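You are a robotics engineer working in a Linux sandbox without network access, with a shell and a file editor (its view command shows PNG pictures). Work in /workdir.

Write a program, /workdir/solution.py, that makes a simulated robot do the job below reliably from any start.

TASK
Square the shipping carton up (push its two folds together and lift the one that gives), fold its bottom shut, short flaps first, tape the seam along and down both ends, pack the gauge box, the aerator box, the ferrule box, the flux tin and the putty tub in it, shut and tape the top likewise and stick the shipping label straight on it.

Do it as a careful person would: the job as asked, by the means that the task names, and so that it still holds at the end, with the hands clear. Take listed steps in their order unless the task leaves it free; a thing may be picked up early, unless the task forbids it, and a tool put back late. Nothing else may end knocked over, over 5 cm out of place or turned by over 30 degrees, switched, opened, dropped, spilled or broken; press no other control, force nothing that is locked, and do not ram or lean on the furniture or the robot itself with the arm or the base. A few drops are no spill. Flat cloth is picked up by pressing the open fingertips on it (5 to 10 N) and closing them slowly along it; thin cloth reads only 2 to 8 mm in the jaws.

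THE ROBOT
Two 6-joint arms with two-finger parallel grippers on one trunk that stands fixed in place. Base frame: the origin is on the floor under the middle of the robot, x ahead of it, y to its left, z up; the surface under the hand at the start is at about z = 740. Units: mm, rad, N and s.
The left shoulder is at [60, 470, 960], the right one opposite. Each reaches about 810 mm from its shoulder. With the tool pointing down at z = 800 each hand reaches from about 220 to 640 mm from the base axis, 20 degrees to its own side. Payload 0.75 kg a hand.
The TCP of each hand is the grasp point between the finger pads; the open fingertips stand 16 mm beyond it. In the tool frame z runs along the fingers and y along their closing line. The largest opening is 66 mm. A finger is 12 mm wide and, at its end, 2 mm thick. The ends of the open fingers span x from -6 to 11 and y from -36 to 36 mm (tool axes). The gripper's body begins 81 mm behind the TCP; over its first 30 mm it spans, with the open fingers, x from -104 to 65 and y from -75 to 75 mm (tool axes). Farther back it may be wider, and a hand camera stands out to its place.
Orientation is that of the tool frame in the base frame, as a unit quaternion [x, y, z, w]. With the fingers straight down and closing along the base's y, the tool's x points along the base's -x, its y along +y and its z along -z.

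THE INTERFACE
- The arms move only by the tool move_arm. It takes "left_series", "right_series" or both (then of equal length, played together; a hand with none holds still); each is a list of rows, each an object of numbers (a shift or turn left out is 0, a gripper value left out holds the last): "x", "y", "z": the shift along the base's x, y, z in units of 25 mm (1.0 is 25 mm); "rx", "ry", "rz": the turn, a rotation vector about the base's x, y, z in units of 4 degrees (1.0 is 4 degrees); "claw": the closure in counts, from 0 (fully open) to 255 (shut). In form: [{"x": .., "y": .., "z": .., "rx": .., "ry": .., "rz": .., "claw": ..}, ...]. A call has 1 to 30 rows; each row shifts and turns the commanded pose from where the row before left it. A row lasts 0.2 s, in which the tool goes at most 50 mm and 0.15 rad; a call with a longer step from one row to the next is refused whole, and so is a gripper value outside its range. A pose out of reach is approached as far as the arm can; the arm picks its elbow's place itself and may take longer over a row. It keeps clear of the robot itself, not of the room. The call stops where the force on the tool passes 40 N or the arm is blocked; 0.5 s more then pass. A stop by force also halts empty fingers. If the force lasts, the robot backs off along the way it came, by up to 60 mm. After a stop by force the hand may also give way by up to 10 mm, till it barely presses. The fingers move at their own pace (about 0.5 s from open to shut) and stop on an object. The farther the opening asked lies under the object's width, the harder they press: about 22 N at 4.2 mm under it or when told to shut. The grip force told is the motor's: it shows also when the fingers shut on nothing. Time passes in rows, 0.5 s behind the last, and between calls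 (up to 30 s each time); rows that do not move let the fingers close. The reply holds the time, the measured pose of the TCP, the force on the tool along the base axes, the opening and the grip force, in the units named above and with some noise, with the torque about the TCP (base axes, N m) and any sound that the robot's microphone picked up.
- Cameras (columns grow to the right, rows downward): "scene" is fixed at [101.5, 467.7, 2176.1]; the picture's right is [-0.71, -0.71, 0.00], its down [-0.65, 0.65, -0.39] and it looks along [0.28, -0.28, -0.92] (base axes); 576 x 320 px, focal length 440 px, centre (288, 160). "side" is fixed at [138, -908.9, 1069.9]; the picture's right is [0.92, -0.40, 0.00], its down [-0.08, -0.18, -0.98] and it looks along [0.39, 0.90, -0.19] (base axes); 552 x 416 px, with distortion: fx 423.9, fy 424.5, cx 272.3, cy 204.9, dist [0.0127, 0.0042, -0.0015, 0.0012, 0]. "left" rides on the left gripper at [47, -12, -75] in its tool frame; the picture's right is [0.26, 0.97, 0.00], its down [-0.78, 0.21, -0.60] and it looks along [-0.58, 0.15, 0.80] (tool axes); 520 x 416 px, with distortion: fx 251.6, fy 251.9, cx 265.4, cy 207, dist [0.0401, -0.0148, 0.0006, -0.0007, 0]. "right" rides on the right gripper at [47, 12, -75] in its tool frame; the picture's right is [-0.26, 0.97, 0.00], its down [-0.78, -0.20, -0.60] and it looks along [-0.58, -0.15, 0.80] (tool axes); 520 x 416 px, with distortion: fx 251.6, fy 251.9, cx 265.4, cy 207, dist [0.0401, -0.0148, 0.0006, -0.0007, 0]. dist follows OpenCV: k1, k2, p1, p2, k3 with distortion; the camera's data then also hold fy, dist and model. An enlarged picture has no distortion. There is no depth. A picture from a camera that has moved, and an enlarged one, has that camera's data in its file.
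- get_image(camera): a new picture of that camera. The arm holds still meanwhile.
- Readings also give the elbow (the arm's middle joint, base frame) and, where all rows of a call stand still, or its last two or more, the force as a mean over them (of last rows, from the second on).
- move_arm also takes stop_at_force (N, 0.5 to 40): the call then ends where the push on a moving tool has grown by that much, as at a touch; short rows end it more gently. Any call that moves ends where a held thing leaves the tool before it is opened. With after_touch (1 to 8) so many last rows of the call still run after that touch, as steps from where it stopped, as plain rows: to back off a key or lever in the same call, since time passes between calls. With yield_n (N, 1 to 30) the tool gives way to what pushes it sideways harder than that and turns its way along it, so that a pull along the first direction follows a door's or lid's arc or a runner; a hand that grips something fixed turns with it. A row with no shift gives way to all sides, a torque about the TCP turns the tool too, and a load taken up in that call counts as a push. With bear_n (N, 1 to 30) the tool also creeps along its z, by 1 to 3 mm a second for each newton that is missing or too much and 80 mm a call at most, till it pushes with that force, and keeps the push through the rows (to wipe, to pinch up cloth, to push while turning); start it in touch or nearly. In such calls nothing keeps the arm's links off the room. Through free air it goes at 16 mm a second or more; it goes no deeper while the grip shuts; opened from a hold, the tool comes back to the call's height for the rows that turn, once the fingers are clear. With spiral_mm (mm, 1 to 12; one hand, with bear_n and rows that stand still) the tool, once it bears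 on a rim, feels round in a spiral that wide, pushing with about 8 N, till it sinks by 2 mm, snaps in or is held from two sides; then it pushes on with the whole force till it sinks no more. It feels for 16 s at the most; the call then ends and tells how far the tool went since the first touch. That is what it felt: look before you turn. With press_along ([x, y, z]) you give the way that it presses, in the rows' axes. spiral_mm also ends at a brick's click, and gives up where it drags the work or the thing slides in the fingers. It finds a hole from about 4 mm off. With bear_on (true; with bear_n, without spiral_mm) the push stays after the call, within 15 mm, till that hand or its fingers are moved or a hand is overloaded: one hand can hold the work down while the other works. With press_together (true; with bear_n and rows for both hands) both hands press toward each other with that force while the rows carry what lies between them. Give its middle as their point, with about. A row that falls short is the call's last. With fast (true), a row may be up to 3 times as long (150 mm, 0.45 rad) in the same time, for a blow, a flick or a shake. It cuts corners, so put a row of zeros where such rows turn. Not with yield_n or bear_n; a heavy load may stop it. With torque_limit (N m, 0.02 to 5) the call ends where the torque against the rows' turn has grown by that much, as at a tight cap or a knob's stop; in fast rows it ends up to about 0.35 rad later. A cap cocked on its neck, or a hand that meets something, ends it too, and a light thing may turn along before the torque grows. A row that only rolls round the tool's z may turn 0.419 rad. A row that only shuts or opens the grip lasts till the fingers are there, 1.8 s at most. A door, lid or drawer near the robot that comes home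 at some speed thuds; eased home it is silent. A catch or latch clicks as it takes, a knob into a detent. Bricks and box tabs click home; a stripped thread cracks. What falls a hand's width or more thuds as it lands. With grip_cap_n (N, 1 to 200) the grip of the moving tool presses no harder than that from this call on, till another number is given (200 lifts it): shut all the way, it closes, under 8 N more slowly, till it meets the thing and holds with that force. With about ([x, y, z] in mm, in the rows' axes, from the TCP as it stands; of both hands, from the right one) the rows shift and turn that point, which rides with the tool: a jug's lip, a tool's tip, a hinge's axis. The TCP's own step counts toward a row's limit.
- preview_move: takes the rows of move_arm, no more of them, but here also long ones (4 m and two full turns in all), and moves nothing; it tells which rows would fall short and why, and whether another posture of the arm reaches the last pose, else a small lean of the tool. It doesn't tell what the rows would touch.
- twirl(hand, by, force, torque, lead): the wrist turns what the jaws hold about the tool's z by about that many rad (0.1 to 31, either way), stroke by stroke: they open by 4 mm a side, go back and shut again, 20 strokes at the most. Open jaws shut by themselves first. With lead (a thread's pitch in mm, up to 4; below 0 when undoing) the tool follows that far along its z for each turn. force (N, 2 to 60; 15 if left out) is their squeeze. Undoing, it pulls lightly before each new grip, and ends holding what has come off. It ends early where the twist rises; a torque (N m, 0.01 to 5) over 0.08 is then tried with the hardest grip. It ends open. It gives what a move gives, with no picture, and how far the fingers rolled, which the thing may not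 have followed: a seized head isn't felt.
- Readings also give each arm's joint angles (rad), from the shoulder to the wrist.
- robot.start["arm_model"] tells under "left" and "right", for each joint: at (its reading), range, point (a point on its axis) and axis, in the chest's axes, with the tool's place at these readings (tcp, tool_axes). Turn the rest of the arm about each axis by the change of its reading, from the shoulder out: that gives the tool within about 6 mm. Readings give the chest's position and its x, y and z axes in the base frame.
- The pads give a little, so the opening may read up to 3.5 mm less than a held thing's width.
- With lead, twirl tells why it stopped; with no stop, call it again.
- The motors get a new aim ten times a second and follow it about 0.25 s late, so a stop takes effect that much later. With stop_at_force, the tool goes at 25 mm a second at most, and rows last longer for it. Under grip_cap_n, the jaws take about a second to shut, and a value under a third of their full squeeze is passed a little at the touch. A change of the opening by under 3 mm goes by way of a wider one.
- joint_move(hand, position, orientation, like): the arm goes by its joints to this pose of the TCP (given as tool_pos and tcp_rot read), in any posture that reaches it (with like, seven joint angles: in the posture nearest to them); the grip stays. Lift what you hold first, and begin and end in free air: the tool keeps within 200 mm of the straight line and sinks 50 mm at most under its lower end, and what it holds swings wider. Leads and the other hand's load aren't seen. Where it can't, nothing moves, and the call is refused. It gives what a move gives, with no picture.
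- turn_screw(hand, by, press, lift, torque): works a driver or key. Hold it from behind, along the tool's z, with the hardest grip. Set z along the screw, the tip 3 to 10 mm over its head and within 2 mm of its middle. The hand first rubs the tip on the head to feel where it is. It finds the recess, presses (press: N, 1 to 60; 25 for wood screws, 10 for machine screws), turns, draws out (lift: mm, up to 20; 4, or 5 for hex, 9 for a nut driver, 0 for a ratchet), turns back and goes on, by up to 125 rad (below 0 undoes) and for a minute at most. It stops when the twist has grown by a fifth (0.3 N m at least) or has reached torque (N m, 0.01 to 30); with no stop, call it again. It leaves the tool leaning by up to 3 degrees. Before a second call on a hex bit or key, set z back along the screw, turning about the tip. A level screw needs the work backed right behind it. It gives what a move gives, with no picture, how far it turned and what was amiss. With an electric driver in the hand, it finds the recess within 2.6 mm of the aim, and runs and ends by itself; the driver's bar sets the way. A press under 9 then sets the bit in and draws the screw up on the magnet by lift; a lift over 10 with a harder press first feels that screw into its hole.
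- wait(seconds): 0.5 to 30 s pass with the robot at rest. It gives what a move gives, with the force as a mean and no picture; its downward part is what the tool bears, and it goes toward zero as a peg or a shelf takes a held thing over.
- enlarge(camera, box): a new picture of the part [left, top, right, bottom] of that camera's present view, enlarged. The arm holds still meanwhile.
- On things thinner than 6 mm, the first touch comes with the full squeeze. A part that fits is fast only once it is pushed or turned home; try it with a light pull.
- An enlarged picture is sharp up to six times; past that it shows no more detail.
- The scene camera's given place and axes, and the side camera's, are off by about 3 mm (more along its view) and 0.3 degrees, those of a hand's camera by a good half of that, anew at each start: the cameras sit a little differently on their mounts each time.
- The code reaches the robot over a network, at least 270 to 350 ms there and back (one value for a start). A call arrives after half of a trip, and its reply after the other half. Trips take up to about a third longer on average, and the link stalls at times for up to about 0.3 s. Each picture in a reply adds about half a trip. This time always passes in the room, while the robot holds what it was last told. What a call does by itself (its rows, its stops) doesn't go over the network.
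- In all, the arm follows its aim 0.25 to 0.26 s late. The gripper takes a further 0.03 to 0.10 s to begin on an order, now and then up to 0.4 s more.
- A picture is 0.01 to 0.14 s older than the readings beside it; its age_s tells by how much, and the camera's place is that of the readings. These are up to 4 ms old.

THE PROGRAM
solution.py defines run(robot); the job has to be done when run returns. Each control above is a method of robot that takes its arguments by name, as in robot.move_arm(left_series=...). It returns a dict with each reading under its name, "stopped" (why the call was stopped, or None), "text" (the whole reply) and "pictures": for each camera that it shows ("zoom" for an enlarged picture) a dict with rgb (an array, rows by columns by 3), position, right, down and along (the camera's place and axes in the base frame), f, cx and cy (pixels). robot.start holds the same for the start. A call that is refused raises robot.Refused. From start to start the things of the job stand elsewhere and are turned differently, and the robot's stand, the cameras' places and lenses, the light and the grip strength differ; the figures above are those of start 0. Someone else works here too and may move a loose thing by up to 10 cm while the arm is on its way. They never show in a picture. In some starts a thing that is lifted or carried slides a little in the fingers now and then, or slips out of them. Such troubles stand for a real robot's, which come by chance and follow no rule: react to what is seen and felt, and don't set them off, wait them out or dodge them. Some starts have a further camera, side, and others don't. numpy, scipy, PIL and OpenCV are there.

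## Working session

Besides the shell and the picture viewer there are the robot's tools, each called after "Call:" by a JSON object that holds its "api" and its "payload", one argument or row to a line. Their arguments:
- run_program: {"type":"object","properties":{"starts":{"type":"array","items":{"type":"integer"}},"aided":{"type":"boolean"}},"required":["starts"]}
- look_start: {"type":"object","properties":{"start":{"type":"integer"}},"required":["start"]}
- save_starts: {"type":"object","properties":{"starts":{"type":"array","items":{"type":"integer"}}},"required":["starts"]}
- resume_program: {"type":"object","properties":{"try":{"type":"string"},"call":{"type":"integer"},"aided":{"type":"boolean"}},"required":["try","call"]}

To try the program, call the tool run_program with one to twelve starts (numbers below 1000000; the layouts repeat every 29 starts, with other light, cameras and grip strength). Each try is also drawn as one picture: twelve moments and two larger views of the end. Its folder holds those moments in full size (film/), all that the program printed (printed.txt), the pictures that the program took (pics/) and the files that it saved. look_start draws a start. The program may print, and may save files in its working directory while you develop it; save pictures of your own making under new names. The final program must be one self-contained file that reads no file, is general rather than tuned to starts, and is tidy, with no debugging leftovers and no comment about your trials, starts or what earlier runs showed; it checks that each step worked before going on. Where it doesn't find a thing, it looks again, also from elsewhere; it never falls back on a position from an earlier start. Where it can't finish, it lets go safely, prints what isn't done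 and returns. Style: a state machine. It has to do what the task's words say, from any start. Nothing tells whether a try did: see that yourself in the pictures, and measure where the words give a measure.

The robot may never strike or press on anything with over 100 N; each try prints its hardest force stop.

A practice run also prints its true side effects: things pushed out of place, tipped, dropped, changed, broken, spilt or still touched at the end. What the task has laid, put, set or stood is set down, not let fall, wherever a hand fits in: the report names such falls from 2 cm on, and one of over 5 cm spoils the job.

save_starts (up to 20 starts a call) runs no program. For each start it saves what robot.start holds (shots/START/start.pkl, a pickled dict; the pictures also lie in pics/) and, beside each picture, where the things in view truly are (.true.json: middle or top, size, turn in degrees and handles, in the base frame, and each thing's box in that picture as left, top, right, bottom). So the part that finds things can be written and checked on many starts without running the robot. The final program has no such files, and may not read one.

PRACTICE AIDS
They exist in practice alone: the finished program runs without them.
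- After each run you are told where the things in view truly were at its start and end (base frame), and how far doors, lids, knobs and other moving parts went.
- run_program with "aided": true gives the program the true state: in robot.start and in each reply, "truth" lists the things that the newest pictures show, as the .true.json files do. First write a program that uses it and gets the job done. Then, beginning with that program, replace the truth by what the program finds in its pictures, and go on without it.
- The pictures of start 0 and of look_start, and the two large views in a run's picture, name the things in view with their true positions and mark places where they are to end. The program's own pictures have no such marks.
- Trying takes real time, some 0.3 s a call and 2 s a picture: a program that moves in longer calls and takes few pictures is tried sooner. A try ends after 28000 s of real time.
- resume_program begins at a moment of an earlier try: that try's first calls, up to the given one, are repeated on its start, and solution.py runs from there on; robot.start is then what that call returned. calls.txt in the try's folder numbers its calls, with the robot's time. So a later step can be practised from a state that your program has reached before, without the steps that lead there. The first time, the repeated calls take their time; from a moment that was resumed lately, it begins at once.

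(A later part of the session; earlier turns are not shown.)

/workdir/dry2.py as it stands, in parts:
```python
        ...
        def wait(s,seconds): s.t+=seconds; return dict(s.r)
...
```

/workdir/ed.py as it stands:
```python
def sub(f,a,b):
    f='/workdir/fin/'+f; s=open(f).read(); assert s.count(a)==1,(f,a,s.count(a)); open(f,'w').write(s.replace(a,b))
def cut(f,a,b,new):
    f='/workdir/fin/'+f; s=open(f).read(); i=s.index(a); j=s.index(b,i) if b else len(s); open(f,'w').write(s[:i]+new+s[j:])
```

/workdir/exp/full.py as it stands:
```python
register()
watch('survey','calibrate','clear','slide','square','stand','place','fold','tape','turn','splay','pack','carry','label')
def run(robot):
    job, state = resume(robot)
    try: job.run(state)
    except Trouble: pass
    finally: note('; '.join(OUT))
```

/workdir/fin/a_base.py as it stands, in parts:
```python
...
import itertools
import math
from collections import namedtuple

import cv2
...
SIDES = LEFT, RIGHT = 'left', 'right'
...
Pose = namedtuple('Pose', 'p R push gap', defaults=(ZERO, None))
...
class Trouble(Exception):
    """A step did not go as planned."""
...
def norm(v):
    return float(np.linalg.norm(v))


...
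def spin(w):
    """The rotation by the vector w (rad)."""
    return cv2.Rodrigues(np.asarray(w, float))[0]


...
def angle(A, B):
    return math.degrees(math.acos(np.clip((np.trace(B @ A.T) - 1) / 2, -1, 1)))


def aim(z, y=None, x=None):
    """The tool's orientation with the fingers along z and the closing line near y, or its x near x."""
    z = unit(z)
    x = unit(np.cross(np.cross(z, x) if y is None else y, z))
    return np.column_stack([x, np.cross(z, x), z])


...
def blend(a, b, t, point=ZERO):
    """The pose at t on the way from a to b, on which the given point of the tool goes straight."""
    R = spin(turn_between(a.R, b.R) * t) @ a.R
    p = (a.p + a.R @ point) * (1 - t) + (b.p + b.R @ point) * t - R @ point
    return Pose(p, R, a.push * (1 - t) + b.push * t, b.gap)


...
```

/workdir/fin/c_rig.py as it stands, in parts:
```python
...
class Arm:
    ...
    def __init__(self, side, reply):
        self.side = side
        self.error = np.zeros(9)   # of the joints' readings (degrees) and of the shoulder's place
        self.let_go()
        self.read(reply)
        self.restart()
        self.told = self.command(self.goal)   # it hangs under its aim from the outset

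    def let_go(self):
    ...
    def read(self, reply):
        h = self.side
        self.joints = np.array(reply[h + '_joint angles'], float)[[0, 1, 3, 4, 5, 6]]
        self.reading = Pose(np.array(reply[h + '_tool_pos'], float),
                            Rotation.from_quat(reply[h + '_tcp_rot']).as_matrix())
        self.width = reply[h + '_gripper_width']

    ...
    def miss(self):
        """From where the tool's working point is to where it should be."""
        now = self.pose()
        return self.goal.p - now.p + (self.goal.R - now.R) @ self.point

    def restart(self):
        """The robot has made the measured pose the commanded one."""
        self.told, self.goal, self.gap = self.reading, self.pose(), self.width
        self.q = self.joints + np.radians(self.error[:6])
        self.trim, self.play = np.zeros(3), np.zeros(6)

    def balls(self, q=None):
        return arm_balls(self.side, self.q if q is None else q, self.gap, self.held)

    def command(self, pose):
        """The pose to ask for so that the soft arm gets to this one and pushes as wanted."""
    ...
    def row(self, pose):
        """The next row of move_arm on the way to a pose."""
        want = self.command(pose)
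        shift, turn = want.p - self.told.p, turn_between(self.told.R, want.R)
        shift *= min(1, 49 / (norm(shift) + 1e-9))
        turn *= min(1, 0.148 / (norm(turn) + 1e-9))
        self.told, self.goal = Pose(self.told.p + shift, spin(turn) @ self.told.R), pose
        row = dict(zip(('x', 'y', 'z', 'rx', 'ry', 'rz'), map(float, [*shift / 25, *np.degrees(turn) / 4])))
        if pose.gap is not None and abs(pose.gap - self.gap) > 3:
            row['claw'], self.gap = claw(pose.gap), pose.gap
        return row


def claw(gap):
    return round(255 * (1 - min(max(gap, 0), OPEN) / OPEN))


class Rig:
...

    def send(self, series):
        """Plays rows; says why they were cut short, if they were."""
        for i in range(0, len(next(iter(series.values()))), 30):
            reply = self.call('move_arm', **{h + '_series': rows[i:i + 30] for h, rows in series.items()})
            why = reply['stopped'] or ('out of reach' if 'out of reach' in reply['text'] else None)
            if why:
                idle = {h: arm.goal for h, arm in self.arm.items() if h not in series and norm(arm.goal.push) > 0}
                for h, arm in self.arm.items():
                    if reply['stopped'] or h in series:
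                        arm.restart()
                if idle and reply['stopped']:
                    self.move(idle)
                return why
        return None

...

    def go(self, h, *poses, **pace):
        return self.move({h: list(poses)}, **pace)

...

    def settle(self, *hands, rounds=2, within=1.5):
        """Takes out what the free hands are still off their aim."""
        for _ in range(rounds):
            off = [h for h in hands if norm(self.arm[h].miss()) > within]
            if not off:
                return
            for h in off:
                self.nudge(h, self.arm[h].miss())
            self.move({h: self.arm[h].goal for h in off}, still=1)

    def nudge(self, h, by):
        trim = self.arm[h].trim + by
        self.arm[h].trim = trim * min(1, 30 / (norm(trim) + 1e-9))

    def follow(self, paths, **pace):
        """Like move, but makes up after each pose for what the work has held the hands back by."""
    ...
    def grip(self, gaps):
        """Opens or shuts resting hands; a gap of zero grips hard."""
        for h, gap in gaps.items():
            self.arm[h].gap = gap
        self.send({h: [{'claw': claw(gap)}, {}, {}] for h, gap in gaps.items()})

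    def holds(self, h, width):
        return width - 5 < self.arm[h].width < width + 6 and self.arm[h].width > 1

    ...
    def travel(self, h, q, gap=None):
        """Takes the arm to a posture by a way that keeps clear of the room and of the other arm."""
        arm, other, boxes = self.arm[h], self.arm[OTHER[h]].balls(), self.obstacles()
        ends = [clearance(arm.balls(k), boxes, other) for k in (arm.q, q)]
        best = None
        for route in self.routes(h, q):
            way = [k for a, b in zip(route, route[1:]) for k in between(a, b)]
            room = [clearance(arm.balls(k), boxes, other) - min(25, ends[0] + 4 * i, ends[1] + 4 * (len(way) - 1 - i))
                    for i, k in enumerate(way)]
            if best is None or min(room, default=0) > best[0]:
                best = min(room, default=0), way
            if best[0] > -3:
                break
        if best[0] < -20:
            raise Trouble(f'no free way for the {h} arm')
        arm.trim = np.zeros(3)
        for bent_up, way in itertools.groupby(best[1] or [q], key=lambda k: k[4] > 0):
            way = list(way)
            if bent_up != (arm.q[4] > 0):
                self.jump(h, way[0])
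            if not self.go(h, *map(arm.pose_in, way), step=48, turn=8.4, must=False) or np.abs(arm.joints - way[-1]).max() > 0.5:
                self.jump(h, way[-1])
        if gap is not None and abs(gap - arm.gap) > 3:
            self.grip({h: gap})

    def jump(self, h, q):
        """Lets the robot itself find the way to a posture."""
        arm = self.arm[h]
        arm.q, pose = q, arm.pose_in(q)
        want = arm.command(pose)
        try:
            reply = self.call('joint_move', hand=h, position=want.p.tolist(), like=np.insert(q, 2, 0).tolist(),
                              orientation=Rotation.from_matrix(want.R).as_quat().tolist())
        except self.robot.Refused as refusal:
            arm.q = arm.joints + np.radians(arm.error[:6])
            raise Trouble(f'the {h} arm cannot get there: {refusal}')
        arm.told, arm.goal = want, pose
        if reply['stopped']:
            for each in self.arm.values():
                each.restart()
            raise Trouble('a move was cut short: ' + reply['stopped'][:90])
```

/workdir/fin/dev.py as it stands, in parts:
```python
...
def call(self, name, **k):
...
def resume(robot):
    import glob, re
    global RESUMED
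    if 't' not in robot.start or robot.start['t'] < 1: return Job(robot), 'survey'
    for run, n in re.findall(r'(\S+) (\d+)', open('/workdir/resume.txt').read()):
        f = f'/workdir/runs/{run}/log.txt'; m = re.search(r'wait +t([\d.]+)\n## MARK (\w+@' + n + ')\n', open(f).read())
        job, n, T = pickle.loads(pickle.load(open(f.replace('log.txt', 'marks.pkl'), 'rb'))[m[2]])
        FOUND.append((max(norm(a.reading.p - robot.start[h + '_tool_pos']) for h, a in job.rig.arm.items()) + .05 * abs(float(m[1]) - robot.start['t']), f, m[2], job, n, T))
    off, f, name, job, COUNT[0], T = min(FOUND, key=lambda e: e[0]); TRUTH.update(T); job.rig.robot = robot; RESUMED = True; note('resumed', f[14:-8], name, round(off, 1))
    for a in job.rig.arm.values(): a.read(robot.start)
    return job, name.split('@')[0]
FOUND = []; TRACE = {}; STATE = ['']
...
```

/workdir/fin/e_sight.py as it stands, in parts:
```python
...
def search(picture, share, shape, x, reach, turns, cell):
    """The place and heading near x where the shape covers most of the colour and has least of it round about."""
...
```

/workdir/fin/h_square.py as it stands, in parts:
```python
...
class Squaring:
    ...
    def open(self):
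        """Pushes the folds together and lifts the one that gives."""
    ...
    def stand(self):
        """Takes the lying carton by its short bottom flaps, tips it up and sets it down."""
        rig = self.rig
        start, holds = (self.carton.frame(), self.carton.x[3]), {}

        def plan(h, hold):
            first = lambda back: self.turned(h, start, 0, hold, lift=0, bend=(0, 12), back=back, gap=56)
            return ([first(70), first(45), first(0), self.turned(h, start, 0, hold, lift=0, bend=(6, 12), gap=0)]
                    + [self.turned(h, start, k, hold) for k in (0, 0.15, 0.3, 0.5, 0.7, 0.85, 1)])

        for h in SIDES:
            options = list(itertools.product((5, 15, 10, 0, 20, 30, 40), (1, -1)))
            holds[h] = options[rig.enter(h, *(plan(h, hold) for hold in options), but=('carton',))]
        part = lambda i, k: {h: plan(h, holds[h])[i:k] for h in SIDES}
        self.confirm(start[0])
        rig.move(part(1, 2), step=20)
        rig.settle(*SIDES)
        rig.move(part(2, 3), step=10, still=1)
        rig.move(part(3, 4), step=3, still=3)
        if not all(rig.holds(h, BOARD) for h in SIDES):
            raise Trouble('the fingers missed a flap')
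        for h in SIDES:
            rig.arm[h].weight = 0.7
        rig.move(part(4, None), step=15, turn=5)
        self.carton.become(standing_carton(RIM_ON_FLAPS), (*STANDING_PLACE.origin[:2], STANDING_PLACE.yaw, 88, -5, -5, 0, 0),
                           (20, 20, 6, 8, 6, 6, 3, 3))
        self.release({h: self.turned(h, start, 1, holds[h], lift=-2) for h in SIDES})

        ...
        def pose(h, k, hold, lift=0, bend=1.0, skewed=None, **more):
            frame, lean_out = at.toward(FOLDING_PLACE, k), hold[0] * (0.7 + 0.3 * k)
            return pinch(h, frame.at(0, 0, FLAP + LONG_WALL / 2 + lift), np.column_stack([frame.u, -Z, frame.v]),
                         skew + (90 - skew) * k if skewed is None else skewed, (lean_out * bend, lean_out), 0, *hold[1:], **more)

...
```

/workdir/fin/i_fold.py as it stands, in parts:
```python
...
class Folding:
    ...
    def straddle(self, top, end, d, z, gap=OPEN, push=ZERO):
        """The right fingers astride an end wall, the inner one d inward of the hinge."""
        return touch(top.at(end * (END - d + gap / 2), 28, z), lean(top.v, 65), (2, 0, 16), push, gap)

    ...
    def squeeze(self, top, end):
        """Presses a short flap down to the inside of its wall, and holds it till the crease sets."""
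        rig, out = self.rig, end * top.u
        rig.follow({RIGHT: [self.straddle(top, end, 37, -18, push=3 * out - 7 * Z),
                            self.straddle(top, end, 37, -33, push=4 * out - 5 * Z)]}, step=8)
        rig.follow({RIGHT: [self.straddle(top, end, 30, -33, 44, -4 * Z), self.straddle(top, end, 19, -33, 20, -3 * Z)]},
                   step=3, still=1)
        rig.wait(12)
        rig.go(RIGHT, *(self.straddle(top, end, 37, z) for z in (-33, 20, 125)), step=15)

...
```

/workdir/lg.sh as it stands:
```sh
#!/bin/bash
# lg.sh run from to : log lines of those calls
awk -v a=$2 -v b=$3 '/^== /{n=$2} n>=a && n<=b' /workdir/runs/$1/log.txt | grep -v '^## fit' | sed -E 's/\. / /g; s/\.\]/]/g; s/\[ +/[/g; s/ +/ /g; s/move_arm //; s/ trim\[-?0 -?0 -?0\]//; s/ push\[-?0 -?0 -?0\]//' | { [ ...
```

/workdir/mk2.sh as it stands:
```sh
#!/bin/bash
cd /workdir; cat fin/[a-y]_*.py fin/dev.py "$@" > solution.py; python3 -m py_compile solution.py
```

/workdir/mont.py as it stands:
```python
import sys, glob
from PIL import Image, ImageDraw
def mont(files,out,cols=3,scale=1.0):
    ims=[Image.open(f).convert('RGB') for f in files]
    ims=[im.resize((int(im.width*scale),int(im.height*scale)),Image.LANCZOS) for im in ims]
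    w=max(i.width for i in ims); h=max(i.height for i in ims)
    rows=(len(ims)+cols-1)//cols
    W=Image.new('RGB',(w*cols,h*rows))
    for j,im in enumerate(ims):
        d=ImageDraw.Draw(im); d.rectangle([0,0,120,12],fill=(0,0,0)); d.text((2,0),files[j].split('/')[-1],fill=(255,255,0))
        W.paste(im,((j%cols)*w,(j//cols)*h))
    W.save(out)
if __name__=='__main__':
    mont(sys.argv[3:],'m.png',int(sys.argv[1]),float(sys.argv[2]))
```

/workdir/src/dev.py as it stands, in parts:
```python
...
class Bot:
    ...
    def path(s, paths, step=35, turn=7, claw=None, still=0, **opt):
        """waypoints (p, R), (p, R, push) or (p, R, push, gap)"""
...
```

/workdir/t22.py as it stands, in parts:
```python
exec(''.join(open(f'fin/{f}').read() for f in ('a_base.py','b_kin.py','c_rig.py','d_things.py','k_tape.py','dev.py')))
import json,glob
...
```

```bash
cd /workdir && grep -h -B3 'out of reach' runs/*/log.txt | cut -c1-260 | tail -40; grep -rh 'out of reach' runs/*/printed.txt | head -3 | cut -c1-400
```

```text
--
== 18 enlarge left
== 19 move_arm 25 l t48.7
   l p[ 464.  -59. 1092.] miss[ -71.  125. -143.] r85 trim[0. 0. 0.] F[1. 2. 2.] push[0. 0. 0.] w66.1 q[0.91 0.38 1.42 0.7  0.05 3.06]
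   !! left hand out of reach, approached as far as the arm can: row 11 (row 11: joint 6 at its end (1 is at the shoulder); short by 9.0 mm and 0.105 rad)
--
== 39 enlarge right
== 40 move_arm 25 r t114.0
   r p[ 456.   57. 1095.] miss[ -63. -126. -146.] r89 trim[0. 0. 0.] F[ 0. -1.  1.] push[0. 0. 0.] w65.9 q[0.91 0.35 1.43 0.6  0.11 3.08]
   !! right hand out of reach, approached as far as the arm can: row 10 (row 10: joint 6 at its end (1 is at the shoulder); short by 9.0 mm and 0.105 rad)
--
== 18 enlarge left
== 19 move_arm 24 l t29.0
   l p[ 614.  241. 1017.] miss[-300. -130.  -67.] r42 trim[0. 0. 0.] F[ 8. -1. -3.] push[0. 0. 0.] w65.8 q[0.37 0.25 1.75 1.22 0.07 3.  ]
   !! left hand out of reach, approached as far as the arm can: row 13 (row 13: joint 6 at its end (1 is at the shoulder); short by 22.0 mm and 0.052 rad)
--
== 51 enlarge right
== 52 move_arm 26 r t127.7
   r p[ 695. -173. 1080.] miss[-380.  148. -130.] r53 trim[0. 0. 0.] F[ 8.  2. -5.] push[0. 0. 0.] w66.2 q[0.4  0.51 1.26 1.26 0.12 3.04]
   !! right hand out of reach, approached as far as the arm can: row 13 (row 13: joint 6 at its end (1 is at the shoulder); short by 13.0 mm and 0.035 rad)
--
== 18 enlarge left
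== 19 move_arm 24 l t28.2
   l p[ 414.  178. 1035.] miss[ -37. -170. -117.] r95 trim[0. 0. 0.] F[-4.  5. -1.] push[0. 0. 0.] w66.0 q[ 0.69 -0.2   2.21  0.14  0.06  3.04]
   !! left hand out of reach, approached as far as the arm can: row 7 (row 7: joint 6 at its end (1 is at the shoulder); short by 11.0 mm and 0.052 rad)
--
== 45 enlarge left
== 46 move_arm 30 l t106.5
   l p[ 500.   99. 1107.] miss[-285.  301. -123.] r174 trim[0. 0. 0.] F[ 7. -5. -2.] push[0. 0. 0.] w66.0 q[ 0.69  0.07  1.78 -1.73 -0.02 -2.15]
   !! left hand out of reach, approached as far as the arm can: row 19 (row 19: the arm can't take that pose from this posture; short by 4.0 mm and 0.017 rad)
--
== 53 enlarge right
== 54 move_arm 25 r t123.0
   r p[ 646. -291. 1127.] miss[-149.   52. -204.] r119 trim[0. 0. 0.] F[-7. -2.  2.] push[0. 0. 0.] w66.0 q[ 0.3   0.18  1.63 -1.21  0.    2.54]
   !! right hand out of reach, approached as far as the arm can: row 9 (row 9: joint 6 at its end (1 is at the shoulder); short by 3.0 mm and 0.035 rad)
--
## MARK square@117
== 118 move_arm 28 l t253.5
   l p[ 574.  220. 1025.] miss[ -98.  -96. -195.] r56 trim[0. 0. 0.] F[-6.  4. -2.] push[0. 0. 0.] w49.3 q[ 0.46  0.18  1.81 -0.08  0.06 -1.93]
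   !! left hand out of reach, approached as far as the arm can: row 18 (row 18: the arm can't take that pose from this posture; short by 15.0 mm and 0.07 rad)
     ['left hand out of reach, approached as far as the arm can: row 8 (row 8: joint 2 at its end (1 is at the shoulder); short by 7.0 mm and 0.017 rad)', "left joints allow a turn about the tool's z of: [2.094, -3.84]"]
left hand out of reach, approached as far as the arm can: row 11 (row 11: the arm is stretched; short by 11.0 mm and 0.
left hand out of reach, approached as far as the arm can: row 1 (row 1: the arm is stretched; short by 11.0 mm and 0.05
```

```bash
cd /workdir && cat > e_1.py <<'EOF'
from ed import *
sub('a_base.py','import math\n','import math\nimport re\n')
cut('c_rig.py','    def restart(self):','    def balls(','''    def laden(self):
        return bool(self.held or self.weight)

    def restart(self, keep_aim=False):
        """The robot has made the measured pose the commanded one; the next call puts the arm back on its aim."""
        self.told, self.lapsed, self.play = self.reading, True, np.zeros(6)
        self.q = self.joints + np.radians(self.error[:6])
        if not keep_aim:
            self.goal, self.trim = self.pose(), np.zeros(3)
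        if not self.laden():
            self.gap = self.width

''')
cut('c_rig.py',"        self.told, self.goal = Pose(self.told.p + shift","\n\ndef claw",'''        self.told, self.goal, self.lapsed = Pose(self.told.p + shift, spin(turn) @ self.told.R), pose, False
        steps = zip(('x', 'y', 'z', 'rx', 'ry', 'rz'), [*shift / 25, *np.degrees(turn) / 4])
        row = {name: float(step) for name, step in steps if abs(step) > 1e-6}
        if pose.gap is not None and abs(pose.gap - self.gap) > 3:
            row['claw'], self.gap = claw(pose.gap), pose.gap
        return row
''')
sub('c_rig.py',"        self.told = self.command(self.goal)   # it hangs under its aim from the outset\n","        self.told, self.lapsed = self.command(self.goal), False   # it hangs under its aim from the outset\n")
cut('c_rig.py','    def send(self, series):','    def go(self','''    def play(self, series, patience=4):
        """Plays a pose a row, and goes on after harmless stops; says why it was cut short, if it was."""
        while True:
            count = len(next(iter(series.values())))
            if not count:
                return None
            moving = set(series)
            series = {**{h: [arm.goal] * count for h, arm in self.arm.items() if arm.lapsed}, **series}
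            reply = self.call('move_arm', **{h + '_series': list(map(self.arm[h].row, series[h][:30])) for h in series})
            why = reply['stopped'] or next((line for line in reply['text'].split('\\n') if 'out of reach' in line), None)
            done = 30
            if why:
                blamed = [h for h in SIDES if h + ' hand' in why] or SIDES
                short = re.search(r'short by ([\\d.]+) mm', why)
                harmless = (float(short[1]) < 25 if short else 'left the tool' in why
                            and not any(self.arm[h].laden() for h in blamed))
                for h in SIDES if reply['stopped'] else series:
                    arm = self.arm[h]
                    arm.restart(harmless and patience > 0 or h not in (*moving, *blamed))
                    if not reply['stopped']:
                        arm.told = arm.command(arm.pose()._replace(push=arm.goal.push))
                if not harmless or patience == 0:
                    return why
                done, patience = min(int(re.search(r'row (\\d+)', why)[1]), count - 1) or 1, patience - 1
            series = {h: series[h][done:] for h in moving}

    def move(self, paths, step=35, turn=7, still=0, must=True, patience=4):
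        """Leads each hand through its poses, the two in step, by at most step mm and turn degrees a row."""
        paths = {h: [path] if isinstance(path, Pose) else path for h, path in paths.items()}
        series = {h: [self.arm[h].goal._replace(gap=self.arm[h].gap)] for h in paths}
        for i in range(max(map(len, paths.values()))):
            legs = {h: (series[h][-1], path[min(i, len(path) - 1)]) for h, path in paths.items()}
            n = max(1, *(math.ceil(max((norm(b.p - a.p) + 1.5 * norm(b.push - a.push)) / step, angle(a.R, b.R) / turn))
                         for a, b in legs.values()))
            for h, (a, b) in legs.items():
                change = 0 if b.gap is None else b.gap - a.gap
                stages = max(1, int(abs(change) / 5))
                series[h] += [blend(a, b, k / n, self.arm[h].point)._replace(gap=a.gap + change * (k * stages // n) / stages)
                              for k in range(1, n + 1)]
        why = self.play({h: poses[1:] + poses[-1:] * still for h, poses in series.items()}, patience)
        if why and must:
            raise Trouble('a move was cut short: ' + why[:90])
        return not why

''')
cut('c_rig.py','    def settle(','    def nudge(','''    def settle(self, *hands, rounds=2, within=1.5):
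        """Takes out what the free hands are still off their aim."""
        for limit in [within] + [2.5] * (rounds - 1) + [6]:
            off = [h for h in hands if norm(self.arm[h].miss()) > limit]
            if not off:
                return
            for h in off:
                self.nudge(h, self.arm[h].miss())
            self.move({h: self.arm[h].goal for h in off}, still=1)

''')
cut('c_rig.py','''        for h, gap in gaps.items():
            self.arm[h].gap = gap''','    def holds(','''        for h in gaps:
            self.arm[h].gap = math.inf
        self.play({h: [self.arm[h].goal._replace(gap=gap)] * 3 for h, gap in gaps.items()})

''')
sub('c_rig.py',"step=48, turn=8.4, must=False) or np.abs(arm.joints - way[-1]).max() > 0.5:","step=48, turn=8.4, must=False, patience=0)\n                    or np.abs(arm.joints - way[-1]).max() > 0.5):")
sub('c_rig.py',"            if not self.go(h, *map(arm.pose_in, way)","            if (not self.go(h, *map(arm.pose_in, way)")
sub('c_rig.py',"        arm.told, arm.goal = want, pose\n","        arm.told, arm.goal, arm.lapsed = want, pose, False\n")
sub('c_rig.py',"""            for each in self.arm.values():
                each.restart()
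""","""            for each in self.arm.values():
                each.restart(each is not arm)
""")
sub('i_fold.py',"""        rig.follow({RIGHT: [self.straddle(top, end, 30, -33, 44, -4 * Z), self.straddle(top, end, 19, -33, 20, -3 * Z)]},
                   step=3, still=1)
        rig.wait(12)
""","""        rig.follow({RIGHT: [self.straddle(top, end, 30, -33, 44, -4 * Z)]}, step=3, still=1)
        rig.go(RIGHT, self.straddle(top, end, 19, -33, 20, -3 * Z), step=3, still=1, must=False, patience=2)
        rig.wait(12)
        rig.grip({RIGHT: 36})
""")
sub('h_square.py',"""            raise Trouble('the fingers missed a flap')
        rig.move(part(3, 6), step=12, turn=4)""","""            raise Trouble('the fingers missed a flap')
        for h in SIDES:
            rig.arm[h].weight = 0.3
        rig.move(part(3, 6), step=12, turn=4)""")
sub('dev.py',"    for a in job.rig.arm.values(): a.read(robot.start)\n","    for a in job.rig.arm.values(): a.read(robot.start); a.lapsed = getattr(a, 'lapsed', False)\n")
EOF
python3 e_1.py && grep -n "send(" fin/*.py dry2.py; cat dry2.py | head -70; ./lg.sh 058_start6 150 175 | cut -c1-200 | tail -12
```

```text
"""Kinematic dry run of the job on a layout: python3 dry2.py start [-v]"""
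from vl import *
import types,traceback
def dry(S,verbose=False):
    st=pickle.load(open(f'shots/{S}/start.pkl','rb')); T=truth(S); LOG={}; now=['']
    class Rob:
        start=st; Refused=KeyError; t=0; n=0
        def __init__(s): s.r=dict(st,stopped=None,text=''); s.pose={h:Pose(np.array(st[h+'_tool_pos']),Rotation.from_quat(st[h+'_tcp_rot']).as_matrix()) for h in SIDES}; s.q={h:np.array(st[h+'_joint angles'])[[0,1,3,4,5,6]] for h in SIDES}
        def put(s,h,pose,q=None):
            s.pose[h]=pose; q=posture_near(h,pose,s.q[h] if q is None else q); sw=np.abs(q-s.q[h]).max(); s.q[h]=q
            s.r[h+'_tool_pos']=pose.p; s.r[h+'_tcp_rot']=Rotation.from_matrix(pose.R).as_quat(); s.r[h+'_joint angles']=np.insert(q,2,0)
            L=LOG.setdefault(now[0],{}); upd=lambda k,v:L.__setitem__(k,min(L.get(k,999),v))
            upd('lim'+h[0],min((q-Q_MIN).min(),(Q_MAX-q).min(),q[2]-.35)); upd('swing'+h[0],.6-sw); a=job.rig.arm[h]; b=arm_balls(h,q,a.gap,a.held)
            upd('arms',clearance(b,[],arm_balls(OTHER[h],s.q[OTHER[h]],job.rig.arm[OTHER[h]].gap,job.rig.arm[OTHER[h]].held)))
            for n,boxes in job.rig.room.items():
                if n not in('lane','carton') and not(n in ITEMS and now[0] in('clear','pack')): upd(h[0]+':'+n[:5],clearance(b[6:] if n in('table','gun','label') else b,boxes))
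        def move_arm(s,**k):
            s.n+=1; s.t+=.9
            for i in range(len(next(iter(k.values())))):
                s.t+=.2
                for h in SIDES:
                    if h+'_series' in k:
                        w=k[h+'_series'][i]; s.put(h,Pose(s.pose[h].p+25*vec(*[w.get(a,0) for a in 'xyz']),spin(np.radians([4*w.get('r'+a,0) for a in 'xyz']))@s.pose[h].R))
            return dict(s.r)
        def joint_move(s,hand,position,orientation,like): print('JUMP',now[0]); s.put(hand,Pose(np.array(position),Rotation.from_quat(orientation).as_matrix()),np.array(like)[[0,1,3,4,5,6]]); return dict(s.r)
        def wait(s,seconds): s.t+=seconds; return dict(s.r)
    Arm.command=lambda self,pose:(setattr(self,'q',posture_near(self.side,pose,self.q)),Pose(pose.p,pose.R))[1]
    rob=Rob(); job=Job(rob); eye=job.eye; Rig.holds=lambda *a:True; Rig.nudge=lambda *a:None
    P=Picture(st['pictures']['scene']); P.develop(*eye.table[SCENE]); sb=eye.things['signboard']; sb.x=eye.match(P,sb,250,sb.turns).x
    for n,t in eye.things.items():
        k=T.get({'carton':'shipping carton','label':'shipping label'}.get(n,n))
        if k: t.x[:3]=*k['centre'][:2],wrap(k['yaw']+90,180) if n=='label' else k['yaw']
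        elif n=='gun':
            f=eye.match(P,t,200,[10]); t.x[:]=f.x if f else {1:(405,-574,10),14:(405,-524,10)}.get(S,(405,-524,10))
        elif n in ITEMS: print('no',n)
        t.found=True; eye.enter_up(n)
    eye.calibrate=lambda h:None
    eye.look=lambda *a:None; eye.spot=lambda n,*a:(eye.enter_up(n),True)[1]; eye.adjust=lambda *a:None
    def held(axes,grip): R=axes@rot(Y,12); return R@(ROLLER-grip+vec(8,0,0)),R
    eye.held_gun=held; moved=[]; _f=job.packing.fetch; job.packing.fetch=lambda n:(_f(n),moved.append(n[:2]+str(job.packing.place(n).origin[:2].round().astype(int).tolist())))
    state='survey'; out=[]; _t=job.rig.travel
    def travel(h,q,gap=None):
        if q[4]<0: out.append('neg'+h[0]+now[0])
        _t(h,q,gap)
    job.rig.travel=travel
    try:
        for _ in range(70):
            now[0]=state+('2' if job.rim==RIM_ON_BOTTOM and state in('fold','tape') else '')
            if state=='square' and job.carton.x[3]<8: out.append('site%s'%job.carton.x[:3].round().astype(int).tolist())
            state=getattr(job,state)()
            if not state: break
    except Trouble as e: out.append(f'TROUBLE {now[0]}: {e}')
    except Exception: traceback.print_exc()
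    bad=[f"{s}({' '.join(f'{k}={v:.2f}' if k[:3] in('lim','swi') else f'{k}={v:.0f}' for k,v in L.items() if v<(0 if k[:3] in('lim','swi') else 3) and not(k[2:]=='table' and s in('clear','tape','tape2','pack')))})" for s,L in LOG.items()]
    print(S,f't{rob.t:.0f}',*moved,*out,'|',*[b for b in bad if '()' not in b],flush=True)
    return job
if __name__=='__main__':
    for S in sys.argv[1:]: dry(int(S))
164 5 lr t381.5 | l p[380 93 970] miss[2 1 -2] r1 trim[-1 1 -4] F[0 -0 3] w65.8 | r p[387 -149 970] miss[2 -2 0] r1 trim[-3 1 -11] F[0 1 3] w65.5
165 3 lr t383.5 | l p[386 101 966] miss[-4 -7 3] r1 trim[-1 1 -4] F[2 1 4] w2.6 | r p[392 -155 969] miss[-4 4 1] r1 trim[-3 1 -11] F[3 2 6] w2.7
166 18 lr t388.1 | l p[290 -28 981] miss[-2 -2 -2] r1 trim[-1 1 -4] F[-3 14 -4] w2.3 | r p[522 -150 981] miss[4 -3 -1] r1 trim[-3 1 -11] F[-13 -5 -4] w2.7
167 2 lr t389.4 | l p[291 -29 981] miss[-3 -0 -2] r2 trim[-3 -1 -6] F[-1 9 -2] w2.3 | r p[524 -150 981] miss[2 -3 -1] r2 trim[1 -3 -13] F[-15 -5 -4] w2.7
168 4 lr t391.1 | l p[290 -30 965] miss[-2 0 0] r2 trim[-3 -1 -6] F[3 -10 8] w2.4 | r p[525 -149 968] miss[1 -4 -2] r2 trim[1 -3 -13] F[7 4 9] w2.6
169 3 lr t393.2 | l p[288 -30 963] miss[0 0 2] r2 trim[-3 -1 -6] F[2 -3 3] w44.5 | r p[525 -149 969] miss[1 -4 -3] r2 trim[1 -3 -13] F[0 0 -0] w45.6
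170 4 lr t394.9 | l p[270 -33 1018] miss[1 1 -1] r1 trim[-3 -1 -6] F[-3 15 -5] w44.5 | r p[531 -177 1013] miss[-3 1 3] r2 trim[1 -3 -13] F[-1 0 -4] w45.6 |## place > place cpu1 [405, -95, -28, 88, -7,
171 wait t396.3 |## MARK place@171
172 23 l t401.8 | l p[237 401 993] miss[-1 1 -7] r1 F[4 -4 2] w44.5
173 21 r t407.2 | r p[218 -397 995] miss[-1 -1 -14] r1 F[3 2 3] w45.6
174 enlarge scene |## spot carton True [410.5 -93.6 -27.5 89.4 -5.8 -3.5 -0.1 0.6] true [362.0, -171.0, 876.0] -28.0 |## place > fold cpu0 [411, -94, -28, 89, -6, -3, 0, 1] lb=-5 lw=90 rb=-3 [[362.0, 
175 wait t409.2 |## MARK fold@175
```

```bash
cd /workdir && python3 dry2.py 6 | grep -v JUMP; echo "058_start6 175" > resume.txt; cat > exp/tr.py <<'EOF'
TRACE['fold'] = (410, -95, 920), 260, 'push'
EOF
./mk2.sh exp/full.py exp/tr.py
```

```text
6 t1092 fe[351, 419] site[405, 50, -90] negrturn negrcarry | tape(limr=-0.03) turn(swingr=-0.10) splay(swingr=-0.10) carry(swingr=-0.10) tape2(limr=-0.03)
```

Call:
{"api": "resume_program", "payload": {
  "try": "058_start6",
  "call": 175,
  "aided": true
}}

```text
start 6: the program ran to its end; ended at 1426 s after 419 calls; force stops 0; side effects: none; picture: runs/059_start6/film.png
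truly, at the start (base frame, mm): shipping carton middle [425.0, 85.0, 742.0], turned -90.0 degrees; gauge box middle [303.0, 319.0, 758.0], turned -156.0 degrees; shipping carton inside top [380.0, 85.0, 828.0], turned -90.0 degrees; aerator box middle [304.0, 497.0, 755.0], turned 56.0 degrees; ferrule box middle [638.0, 124.0, 754.0], turned -123.0 degrees; flux tin middle [430.0, 446.0, 752.0], turned 71.0 degrees; putty tub middle [513.0, 296.0, 759.0], turned 10.0 degrees; shipping label middle [645.0, -275.0, 815.0], turned -90.0 degrees; shipping carton back bottom flap middle [331.0, -85.0, 752.0], turned to 0.0 degrees (shut 90.0, open 0.0); shipping carton front bottom flap middle [331.0, 85.0, 742.0], turned to 0.0 degrees (shut 90.0, open 0.0); shipping carton left bottom flap middle [335.0, 120.0, 749.0], turned to 0.0 degrees (shut 90.0, open 0.0); shipping carton right bottom flap middle [335.0, -120.0, 745.0], turned to -0.0 degrees (shut 90.0, open 0.0); shipping carton back wall middle [425.0, -85.0, 752.0], turned to 178.0 degrees (shut 90.0, open 0.0); shipping carton left wall middle [425.0, 120.0, 749.0], turned to 2.0 degrees (shut 90.0, open 0.0); shipping carton right wall middle [425.0, -120.0, 745.0], turned to 2.0 degrees (shut 90.0, open 0.0); shipping carton back top flap middle [519.0, -85.0, 752.0], turned to 0.0 degrees (shut 90.0, open 0.0)
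truly, at the end (base frame, mm): shipping carton middle [353.0, -171.0, 792.0], turned 152.0 degrees; gauge box middle [372.0, -42.0, 765.0], turned -119.0 degrees; aerator box middle [435.0, -69.0, 761.0], turned 62.0 degrees; ferrule box middle [398.0, -139.0, 760.0], turned 63.0 degrees; shipping label middle [378.0, -130.0, 845.0], turned -118.0 degrees; shipping carton front top flap middle [374.0, -133.0, 843.0], turned to 90.2 degrees (shut 90.0, open 0.0); red tape gun middle [445.0, -394.0, 769.0], turned 11.0 degrees; shipping carton right top flap middle [323.0, -55.0, 839.0], turned to 89.9 degrees (shut 90.0, open 0.0); shipping carton left top flap middle [461.0, -132.0, 837.0], turned to 92.3 degrees (shut 90.0, open 0.0); shipping carton front bottom flap middle [374.0, -133.0, 742.0], turned to 90.0 degrees (shut 90.0, open 0.0); shipping carton right wall middle [285.0, -36.0, 792.0], turned to 88.3 degrees (shut 90.0, open 0.0); shipping carton back top flap middle [410.0, -54.0, 843.0], turned to 90.2 degrees (shut 90.0, open 0.0); shipping carton left wall middle [499.0, -151.0, 792.0], turned to 88.3 degrees (shut 90.0, open 0.0); shipping carton right bottom flap middle [323.0, -55.0, 745.0], turned to 89.7 degrees (shut 90.0, open 0.0); shipping carton left bottom flap middle [461.0, -132.0, 745.0], turned to 89.7 degrees (shut 90.0, open 0.0)
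truly, parts that move: shipping carton back bottom flap turns from 90 (shut) to 0 (open) degrees: 0 at the start, -1.1 to 90.4 on the way, 90 at the end; shipping carton front bottom flap turns from 90 (shut) to 0 (open) degrees: 0 at the start, -0.4 to 90.5 on the way, 90 at the end; shipping carton left bottom flap turns from 90 (shut) to 0 (open) degrees: 0 at the start, -19.8 to 156.1 on the way, 89.7 at the end; shipping carton right bottom flap turns from 90 (shut) to 0 (open) degrees: -0 at the start, -15.9 to 157.9 on the way, 89.7 at the end; shipping carton back wall turns from 90 (shut) to 0 (open) degrees: 178 at the start, 88.6 to 178 on the way, 91.7 at the end; shipping carton left wall turns from 90 (shut) to 0 (open) degrees: 2 at the start, 2 to 91.4 on the way, 88.3 at the end; shipping carton right wall turns from 90 (shut) to 0 (open) degrees: 2 at the start, 2 to 91.4 on the way, 88.3 at the end; shipping carton back top flap turns from 90 (shut) to 0 (open) degrees: 0 at the start, -101.9 to 90.3 on the way, 90.2 at the end
8.0, 876.0], -25.0, 90]
[297] tape > turn cpu3 [407, -81, -25, 89, 90, 90, 90, 90] bb=90 bt=-2 fb=90 ft=1 lb=95 lw=88 rb=91 [[358.0, -159.0, 876.0], -25.0, 90]
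[312] turn > splay cpu1 [390, 50, 0, 90, 0, 0, 0, 0] bb=90 fb=90 lb=91 lw=88 rb=90 [[378.0, -35.0, 792.0], 180.0, 90]
[330] splay > pack cpu1 [383, 53, -1, 92, -2, 0, -52, -52] bb=90 bt=-58 fb=90 ft=-57 lb=91 lw=88 rb=90 [[377.0, -34.0, 792.0], 179.0, 90]
[352] pack > pack cpu1 [383, 55, -1, 92, -3, 0, -58, -60] bb=90 bt=-58 fb=90 ft=-57 lb=91 lw=88 rb=90 [[377.0, -34.0, 792.0], 179.0, 90]
[371] pack > pack cpu1 [383, 54, -1, 92, -3, 0, -58, -59] bb=90 bt=-58 fb=90 ft=-57 lb=90 lw=88 rb=90 [[378.0, -33.0, 792.0], 180.0, 90]
[390] pack > pack cpu1 [383, 55, 0, 92, -3, 0, -58, -60] bb=90 bt=-58 fb=90 ft=-57 lb=90 lw=88 rb=90 [[378.0, -33.0, 792.0], 180.0, 90]
[412] pack > pack cpu1 [383, 55, 0, 92, -3, 0, -58, -59] bb=90 bt=-58 fb=90 ft=-57 lb=90 lw=88 rb=90 [[378.0, -33.0, 792.0], 180.0, 90]
[432] pack > pack cpu2 [383, 55, 0, 92, -2, 0, -58, -59] bb=90 bt=-58 fb=90 ft=-57 lb=90 lw=88 rb=90 [[377.0, -33.0, 792.0], 179.0, 90]
[433] pack > carry cpu0 [383, 55, 0, 92, -2, 0, -58, -59] bb=90 bt=-58 fb=90 ft=-57 lb=90 lw=88 rb=90 [[377.0, -33.0, 792.0], 179.0, 90]
[449] carry > carry cpu1 [405, -95, -28, 92, -4, 0, -15, -15] bb=90 bt=-10 fb=90 ft=-10 lb=90 lw=88 rb=90 [[359.0, -173.0, 792.0], 152.0, 90]
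[455] carry > fold cpu0 [405, -95, -29, 92, -5, 0, -10, -10] bb=90 bt=-10 fb=90 ft=-10 lb=90 lw=88 rb=90 [[359.0, -173.0, 792.0], 152.0, 90]
[499] fold > tape cpu1 [405, -95, -29, 91, 80, 85, 54, 54] bb=90 bt=49 fb=90 ft=50 lb=90 lt=92 lw=88 rb=90 rt=89 [[353.0, -171.0, 792.0], 152.0, 90]
[564] tape > label cpu3 [399, -93, -28, 92, 90, 90, 90, 90] bb=90 bt=90 fb=90 ft=90 lb=90 lt=92 lw=88 rb=90 rt=90 [[353.0, -171.0, 792.0], 152.0, 90]
[594] label > None cpu1 [400, -93, -28, 92, 90, 89, 72, 69] bb=90 bt=90 fb=90 ft=90 lb=90 lt=92 lw=88 rb=90 rt=90 [[353.0, -171.0, 792.0], 152.0, 90]
[594] -126 0 -45 rip; -124 -2 -31 rip; -124 2 -10 rip; -118 2 6; -118 -8 6 rip; -64 5 12 rip; -49 0 12 rip; -24 -1 12 rip; 19 -1 11 rip, rip; 66 -1 10 rip, rip; 105 -1 9 rip, rip; 139 -6 -5 rip; 138 2 -4; 124 3 -5 rip; 122 1 -18 rip; 121 0 -31 rip; 152 4 -37; 182 0 1; -129 0 -42 rip; -126 -3 -33 rip; -126 3 -9 rip; -119 0 5; -104 -1 10 rip; -69 -2 9 rip, rip; -46 0 9 rip; -22 -1 9 rip; 24 -3 8 rip, rip; 64 -1 8 rip, rip, rip; 105 2 8 rip, rip; 135 -6 -3; 137 4 -4; 126 7 5 rip; 119 -3 -14 rip; 119 -1 -28 rip; 152 6 -37; 183 1 2
```

View /workdir/runs/059_start6/film.png

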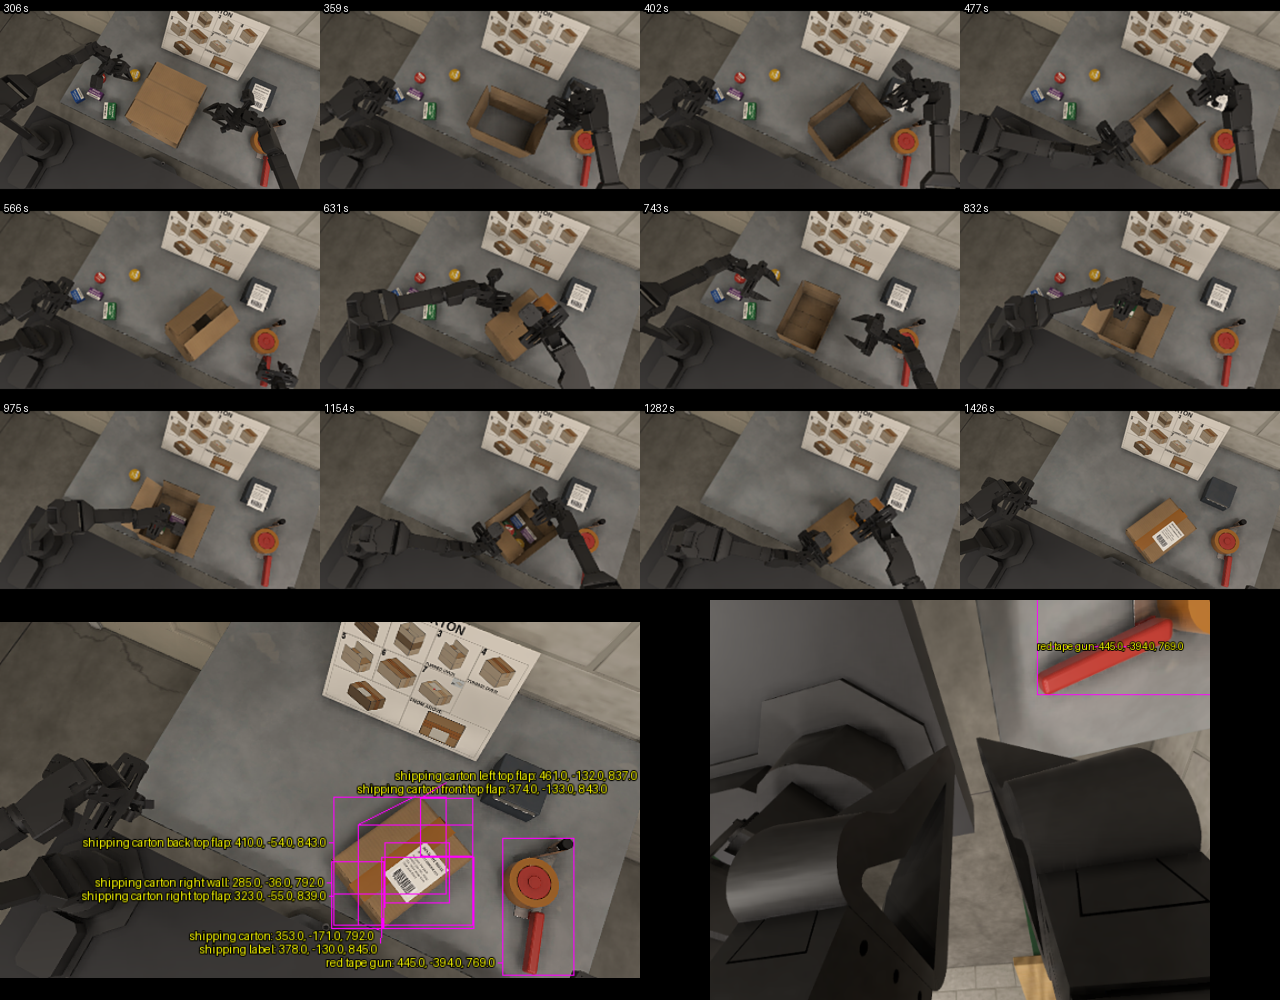

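```bash
cd /workdir; ls runs/059_start6 runs/059_start6/film; head -c 1500 runs/059_start6/printed.txt; cp -r fin fin_059
```

```text
runs/059_start6:
calls.txt
film
film.png
log.txt
marks.pkl
pics
printed.txt
solution.py

runs/059_start6/film:
00_306s.png
01_359s.png
02_402s.png
03_477s.png
04_566s.png
05_631s.png
06_743s.png
07_832s.png
08_975s.png
09_1154s.png
10_1282s.png
11_1426s.png
[175] resumed 058_start6 fold@175 0.2
[233] fold > tape cpu1 [413, -94, -28, 90, 80, 85, 54, 54] bb=53 bt=1 fb=53 lb=95 lw=88 rb=90 [[360.0, -158.0, 876.0], -25.0, 90]
[297] tape > turn cpu3 [407, -81, -25, 89, 90, 90, 90, 90] bb=90 bt=-2 fb=90 ft=1 lb=95 lw=88 rb=91 [[358.0, -159.0, 876.0], -25.0, 90]
[312] turn > splay cpu1 [390, 50, 0, 90, 0, 0, 0, 0] bb=90 fb=90 lb=91 lw=88 rb=90 [[378.0, -35.0, 792.0], 180.0, 90]
[330] splay > pack cpu1 [383, 53, -1, 92, -2, 0, -52, -52] bb=90 bt=-58 fb=90 ft=-57 lb=91 lw=88 rb=90 [[377.0, -34.0, 792.0], 179.0, 90]
[352] pack > pack cpu1 [383, 55, -1, 92, -3, 0, -58, -60] bb=90 bt=-58 fb=90 ft=-57 lb=91 lw=88 rb=90 [[377.0, -34.0, 792.0], 179.0, 90]
[371] pack > pack cpu1 [383, 54, -1, 92, -3, 0, -58, -59] bb=90 bt=-58 fb=90 ft=-57 lb=90 lw=88 rb=90 [[378.0, -33.0, 792.0], 180.0, 90]
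[390] pack > pack cpu1 [383, 55, 0, 92, -3, 0, -58, -60] bb=90 bt=-58 fb=90 ft=-57 lb=90 lw=88 rb=90 [[378.0, -33.0, 792.0], 180.0, 90]
[412] pack > pack cpu1 [383, 55, 0, 92, -3, 0, -58, -59] bb=90 bt=-58 fb=90 ft=-57 lb=90 lw=88 rb=90 [[378.0, -33.0, 792.0], 180.0, 90]
[432] pack > pack cpu2 [383, 55, 0, 92, -2, 0, -58, -59] bb=90 bt=-58 fb=90 ft=-57 lb=90 lw=88 rb=90 [[377.0, -33.0, 792.0], 179.0, 90]
[433] pack > carry cpu0 [383, 55, 0, 92, -2, 0, -58, -59] bb=90 bt=-58 fb=90 ft=-57 lb=90 lw=88 rb=90 [[377.0, -33.0, 792.0], 179.0, 90]
[449] carry > carry cpu1 [405, -95, -28, 92, -4, 0, -15, -15] bb=90 bt=-10 fb=90 ft=-10 lb=90 lw=88 rb=90 [[359.0, -173.0
```

```bash
cd /workdir && ls runs/059_start6/pics | tail -8; ls *.png | head -40; python3 - <<'EOF'
from PIL import Image
im=Image.open('/workdir/runs/059_start6/film/11_1426s.png'); print(im.size)
import glob
for f in sorted(glob.glob('/workdir/runs/00[1-3]*/pics/*zoom*.png'))[:12]: print(f, Image.open(f).size)
EOF
```

```text
632_zoom.json
632_zoom.png
633_zoom.json
633_zoom.png
638_zoom.json
638_zoom.png
644_zoom.json
644_zoom.png
m.png
m0.png
m1.png
m2.png
(640, 400)
```

```bash
cd /workdir && python3 - <<'EOF'
from PIL import Image
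import glob,json
fs=sorted(glob.glob('/workdir/runs/0[0-1]*/pics/*.png'))
for f in fs[:30]: print(f[14:], Image.open(f).size, end='; ')
print()
for f in sorted(glob.glob('/workdir/runs/059_start6/pics/*.png'))[-12:]: print(f[14:], Image.open(f).size)
EOF
ls runs data | head -80 | tr '\n' ' '
```

```text
059_start6/pics/553_zoom.png (552, 417)
059_start6/pics/558_zoom.png (552, 417)
059_start6/pics/564_zoom.png (576, 320)
059_start6/pics/570_zoom.png (520, 417)
059_start6/pics/578_zoom.png (520, 417)
059_start6/pics/579_zoom.png (576, 320)
059_start6/pics/588_zoom.png (520, 417)
059_start6/pics/619_zoom.png (520, 417)
059_start6/pics/632_zoom.png (576, 320)
059_start6/pics/633_zoom.png (576, 320)
059_start6/pics/638_zoom.png (520, 417)
059_start6/pics/644_zoom.png (576, 320)
data: cal045_1.pkl cal045_17.pkl edges045.pkl p036 p045_1 p045_17  runs: 003_start0 004_start0 005_start18 006_start18 007_start18 008_start15 008_start18 008_start7 009_start15 009_start18 009_start7 010_start15 010_start18 011_start15 011_start18 011_start7 012_start15 012_start18 012_start7 013_start15 013_start18 014_start15 015_start15 016_start15 016_start18 016_start7 017_start15 018_start15 019_start15 020_start15 021_start15 022_start15 023_start15 024_start15 025_start15 026_start15 027_start15 028_start15 029_start15 030_start15 031_start15 032_start15 033_start15 034_start15 035_start15 036_start15 037_start15 038_start15 039_start15 040_start15 041_start15 042_start15 043_start15 044_start15 045_start1 045_start17 046_start0 046_start15 047_start0 047_start15 047_start6 048_start6 049_start6 050_start6 051_start6 052_start6 053_start6 054_start6 055_start6 056_start6 057_start6 
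```

```bash
cd /workdir && python3 mont.py 2 1.0 runs/059_start6/pics/{644,632,633,638}_zoom.png; du -sh runs; df -h . | tail -1
```

```text
382M	runs
/dev/vda        252G  2.0G   80G   3% /
```

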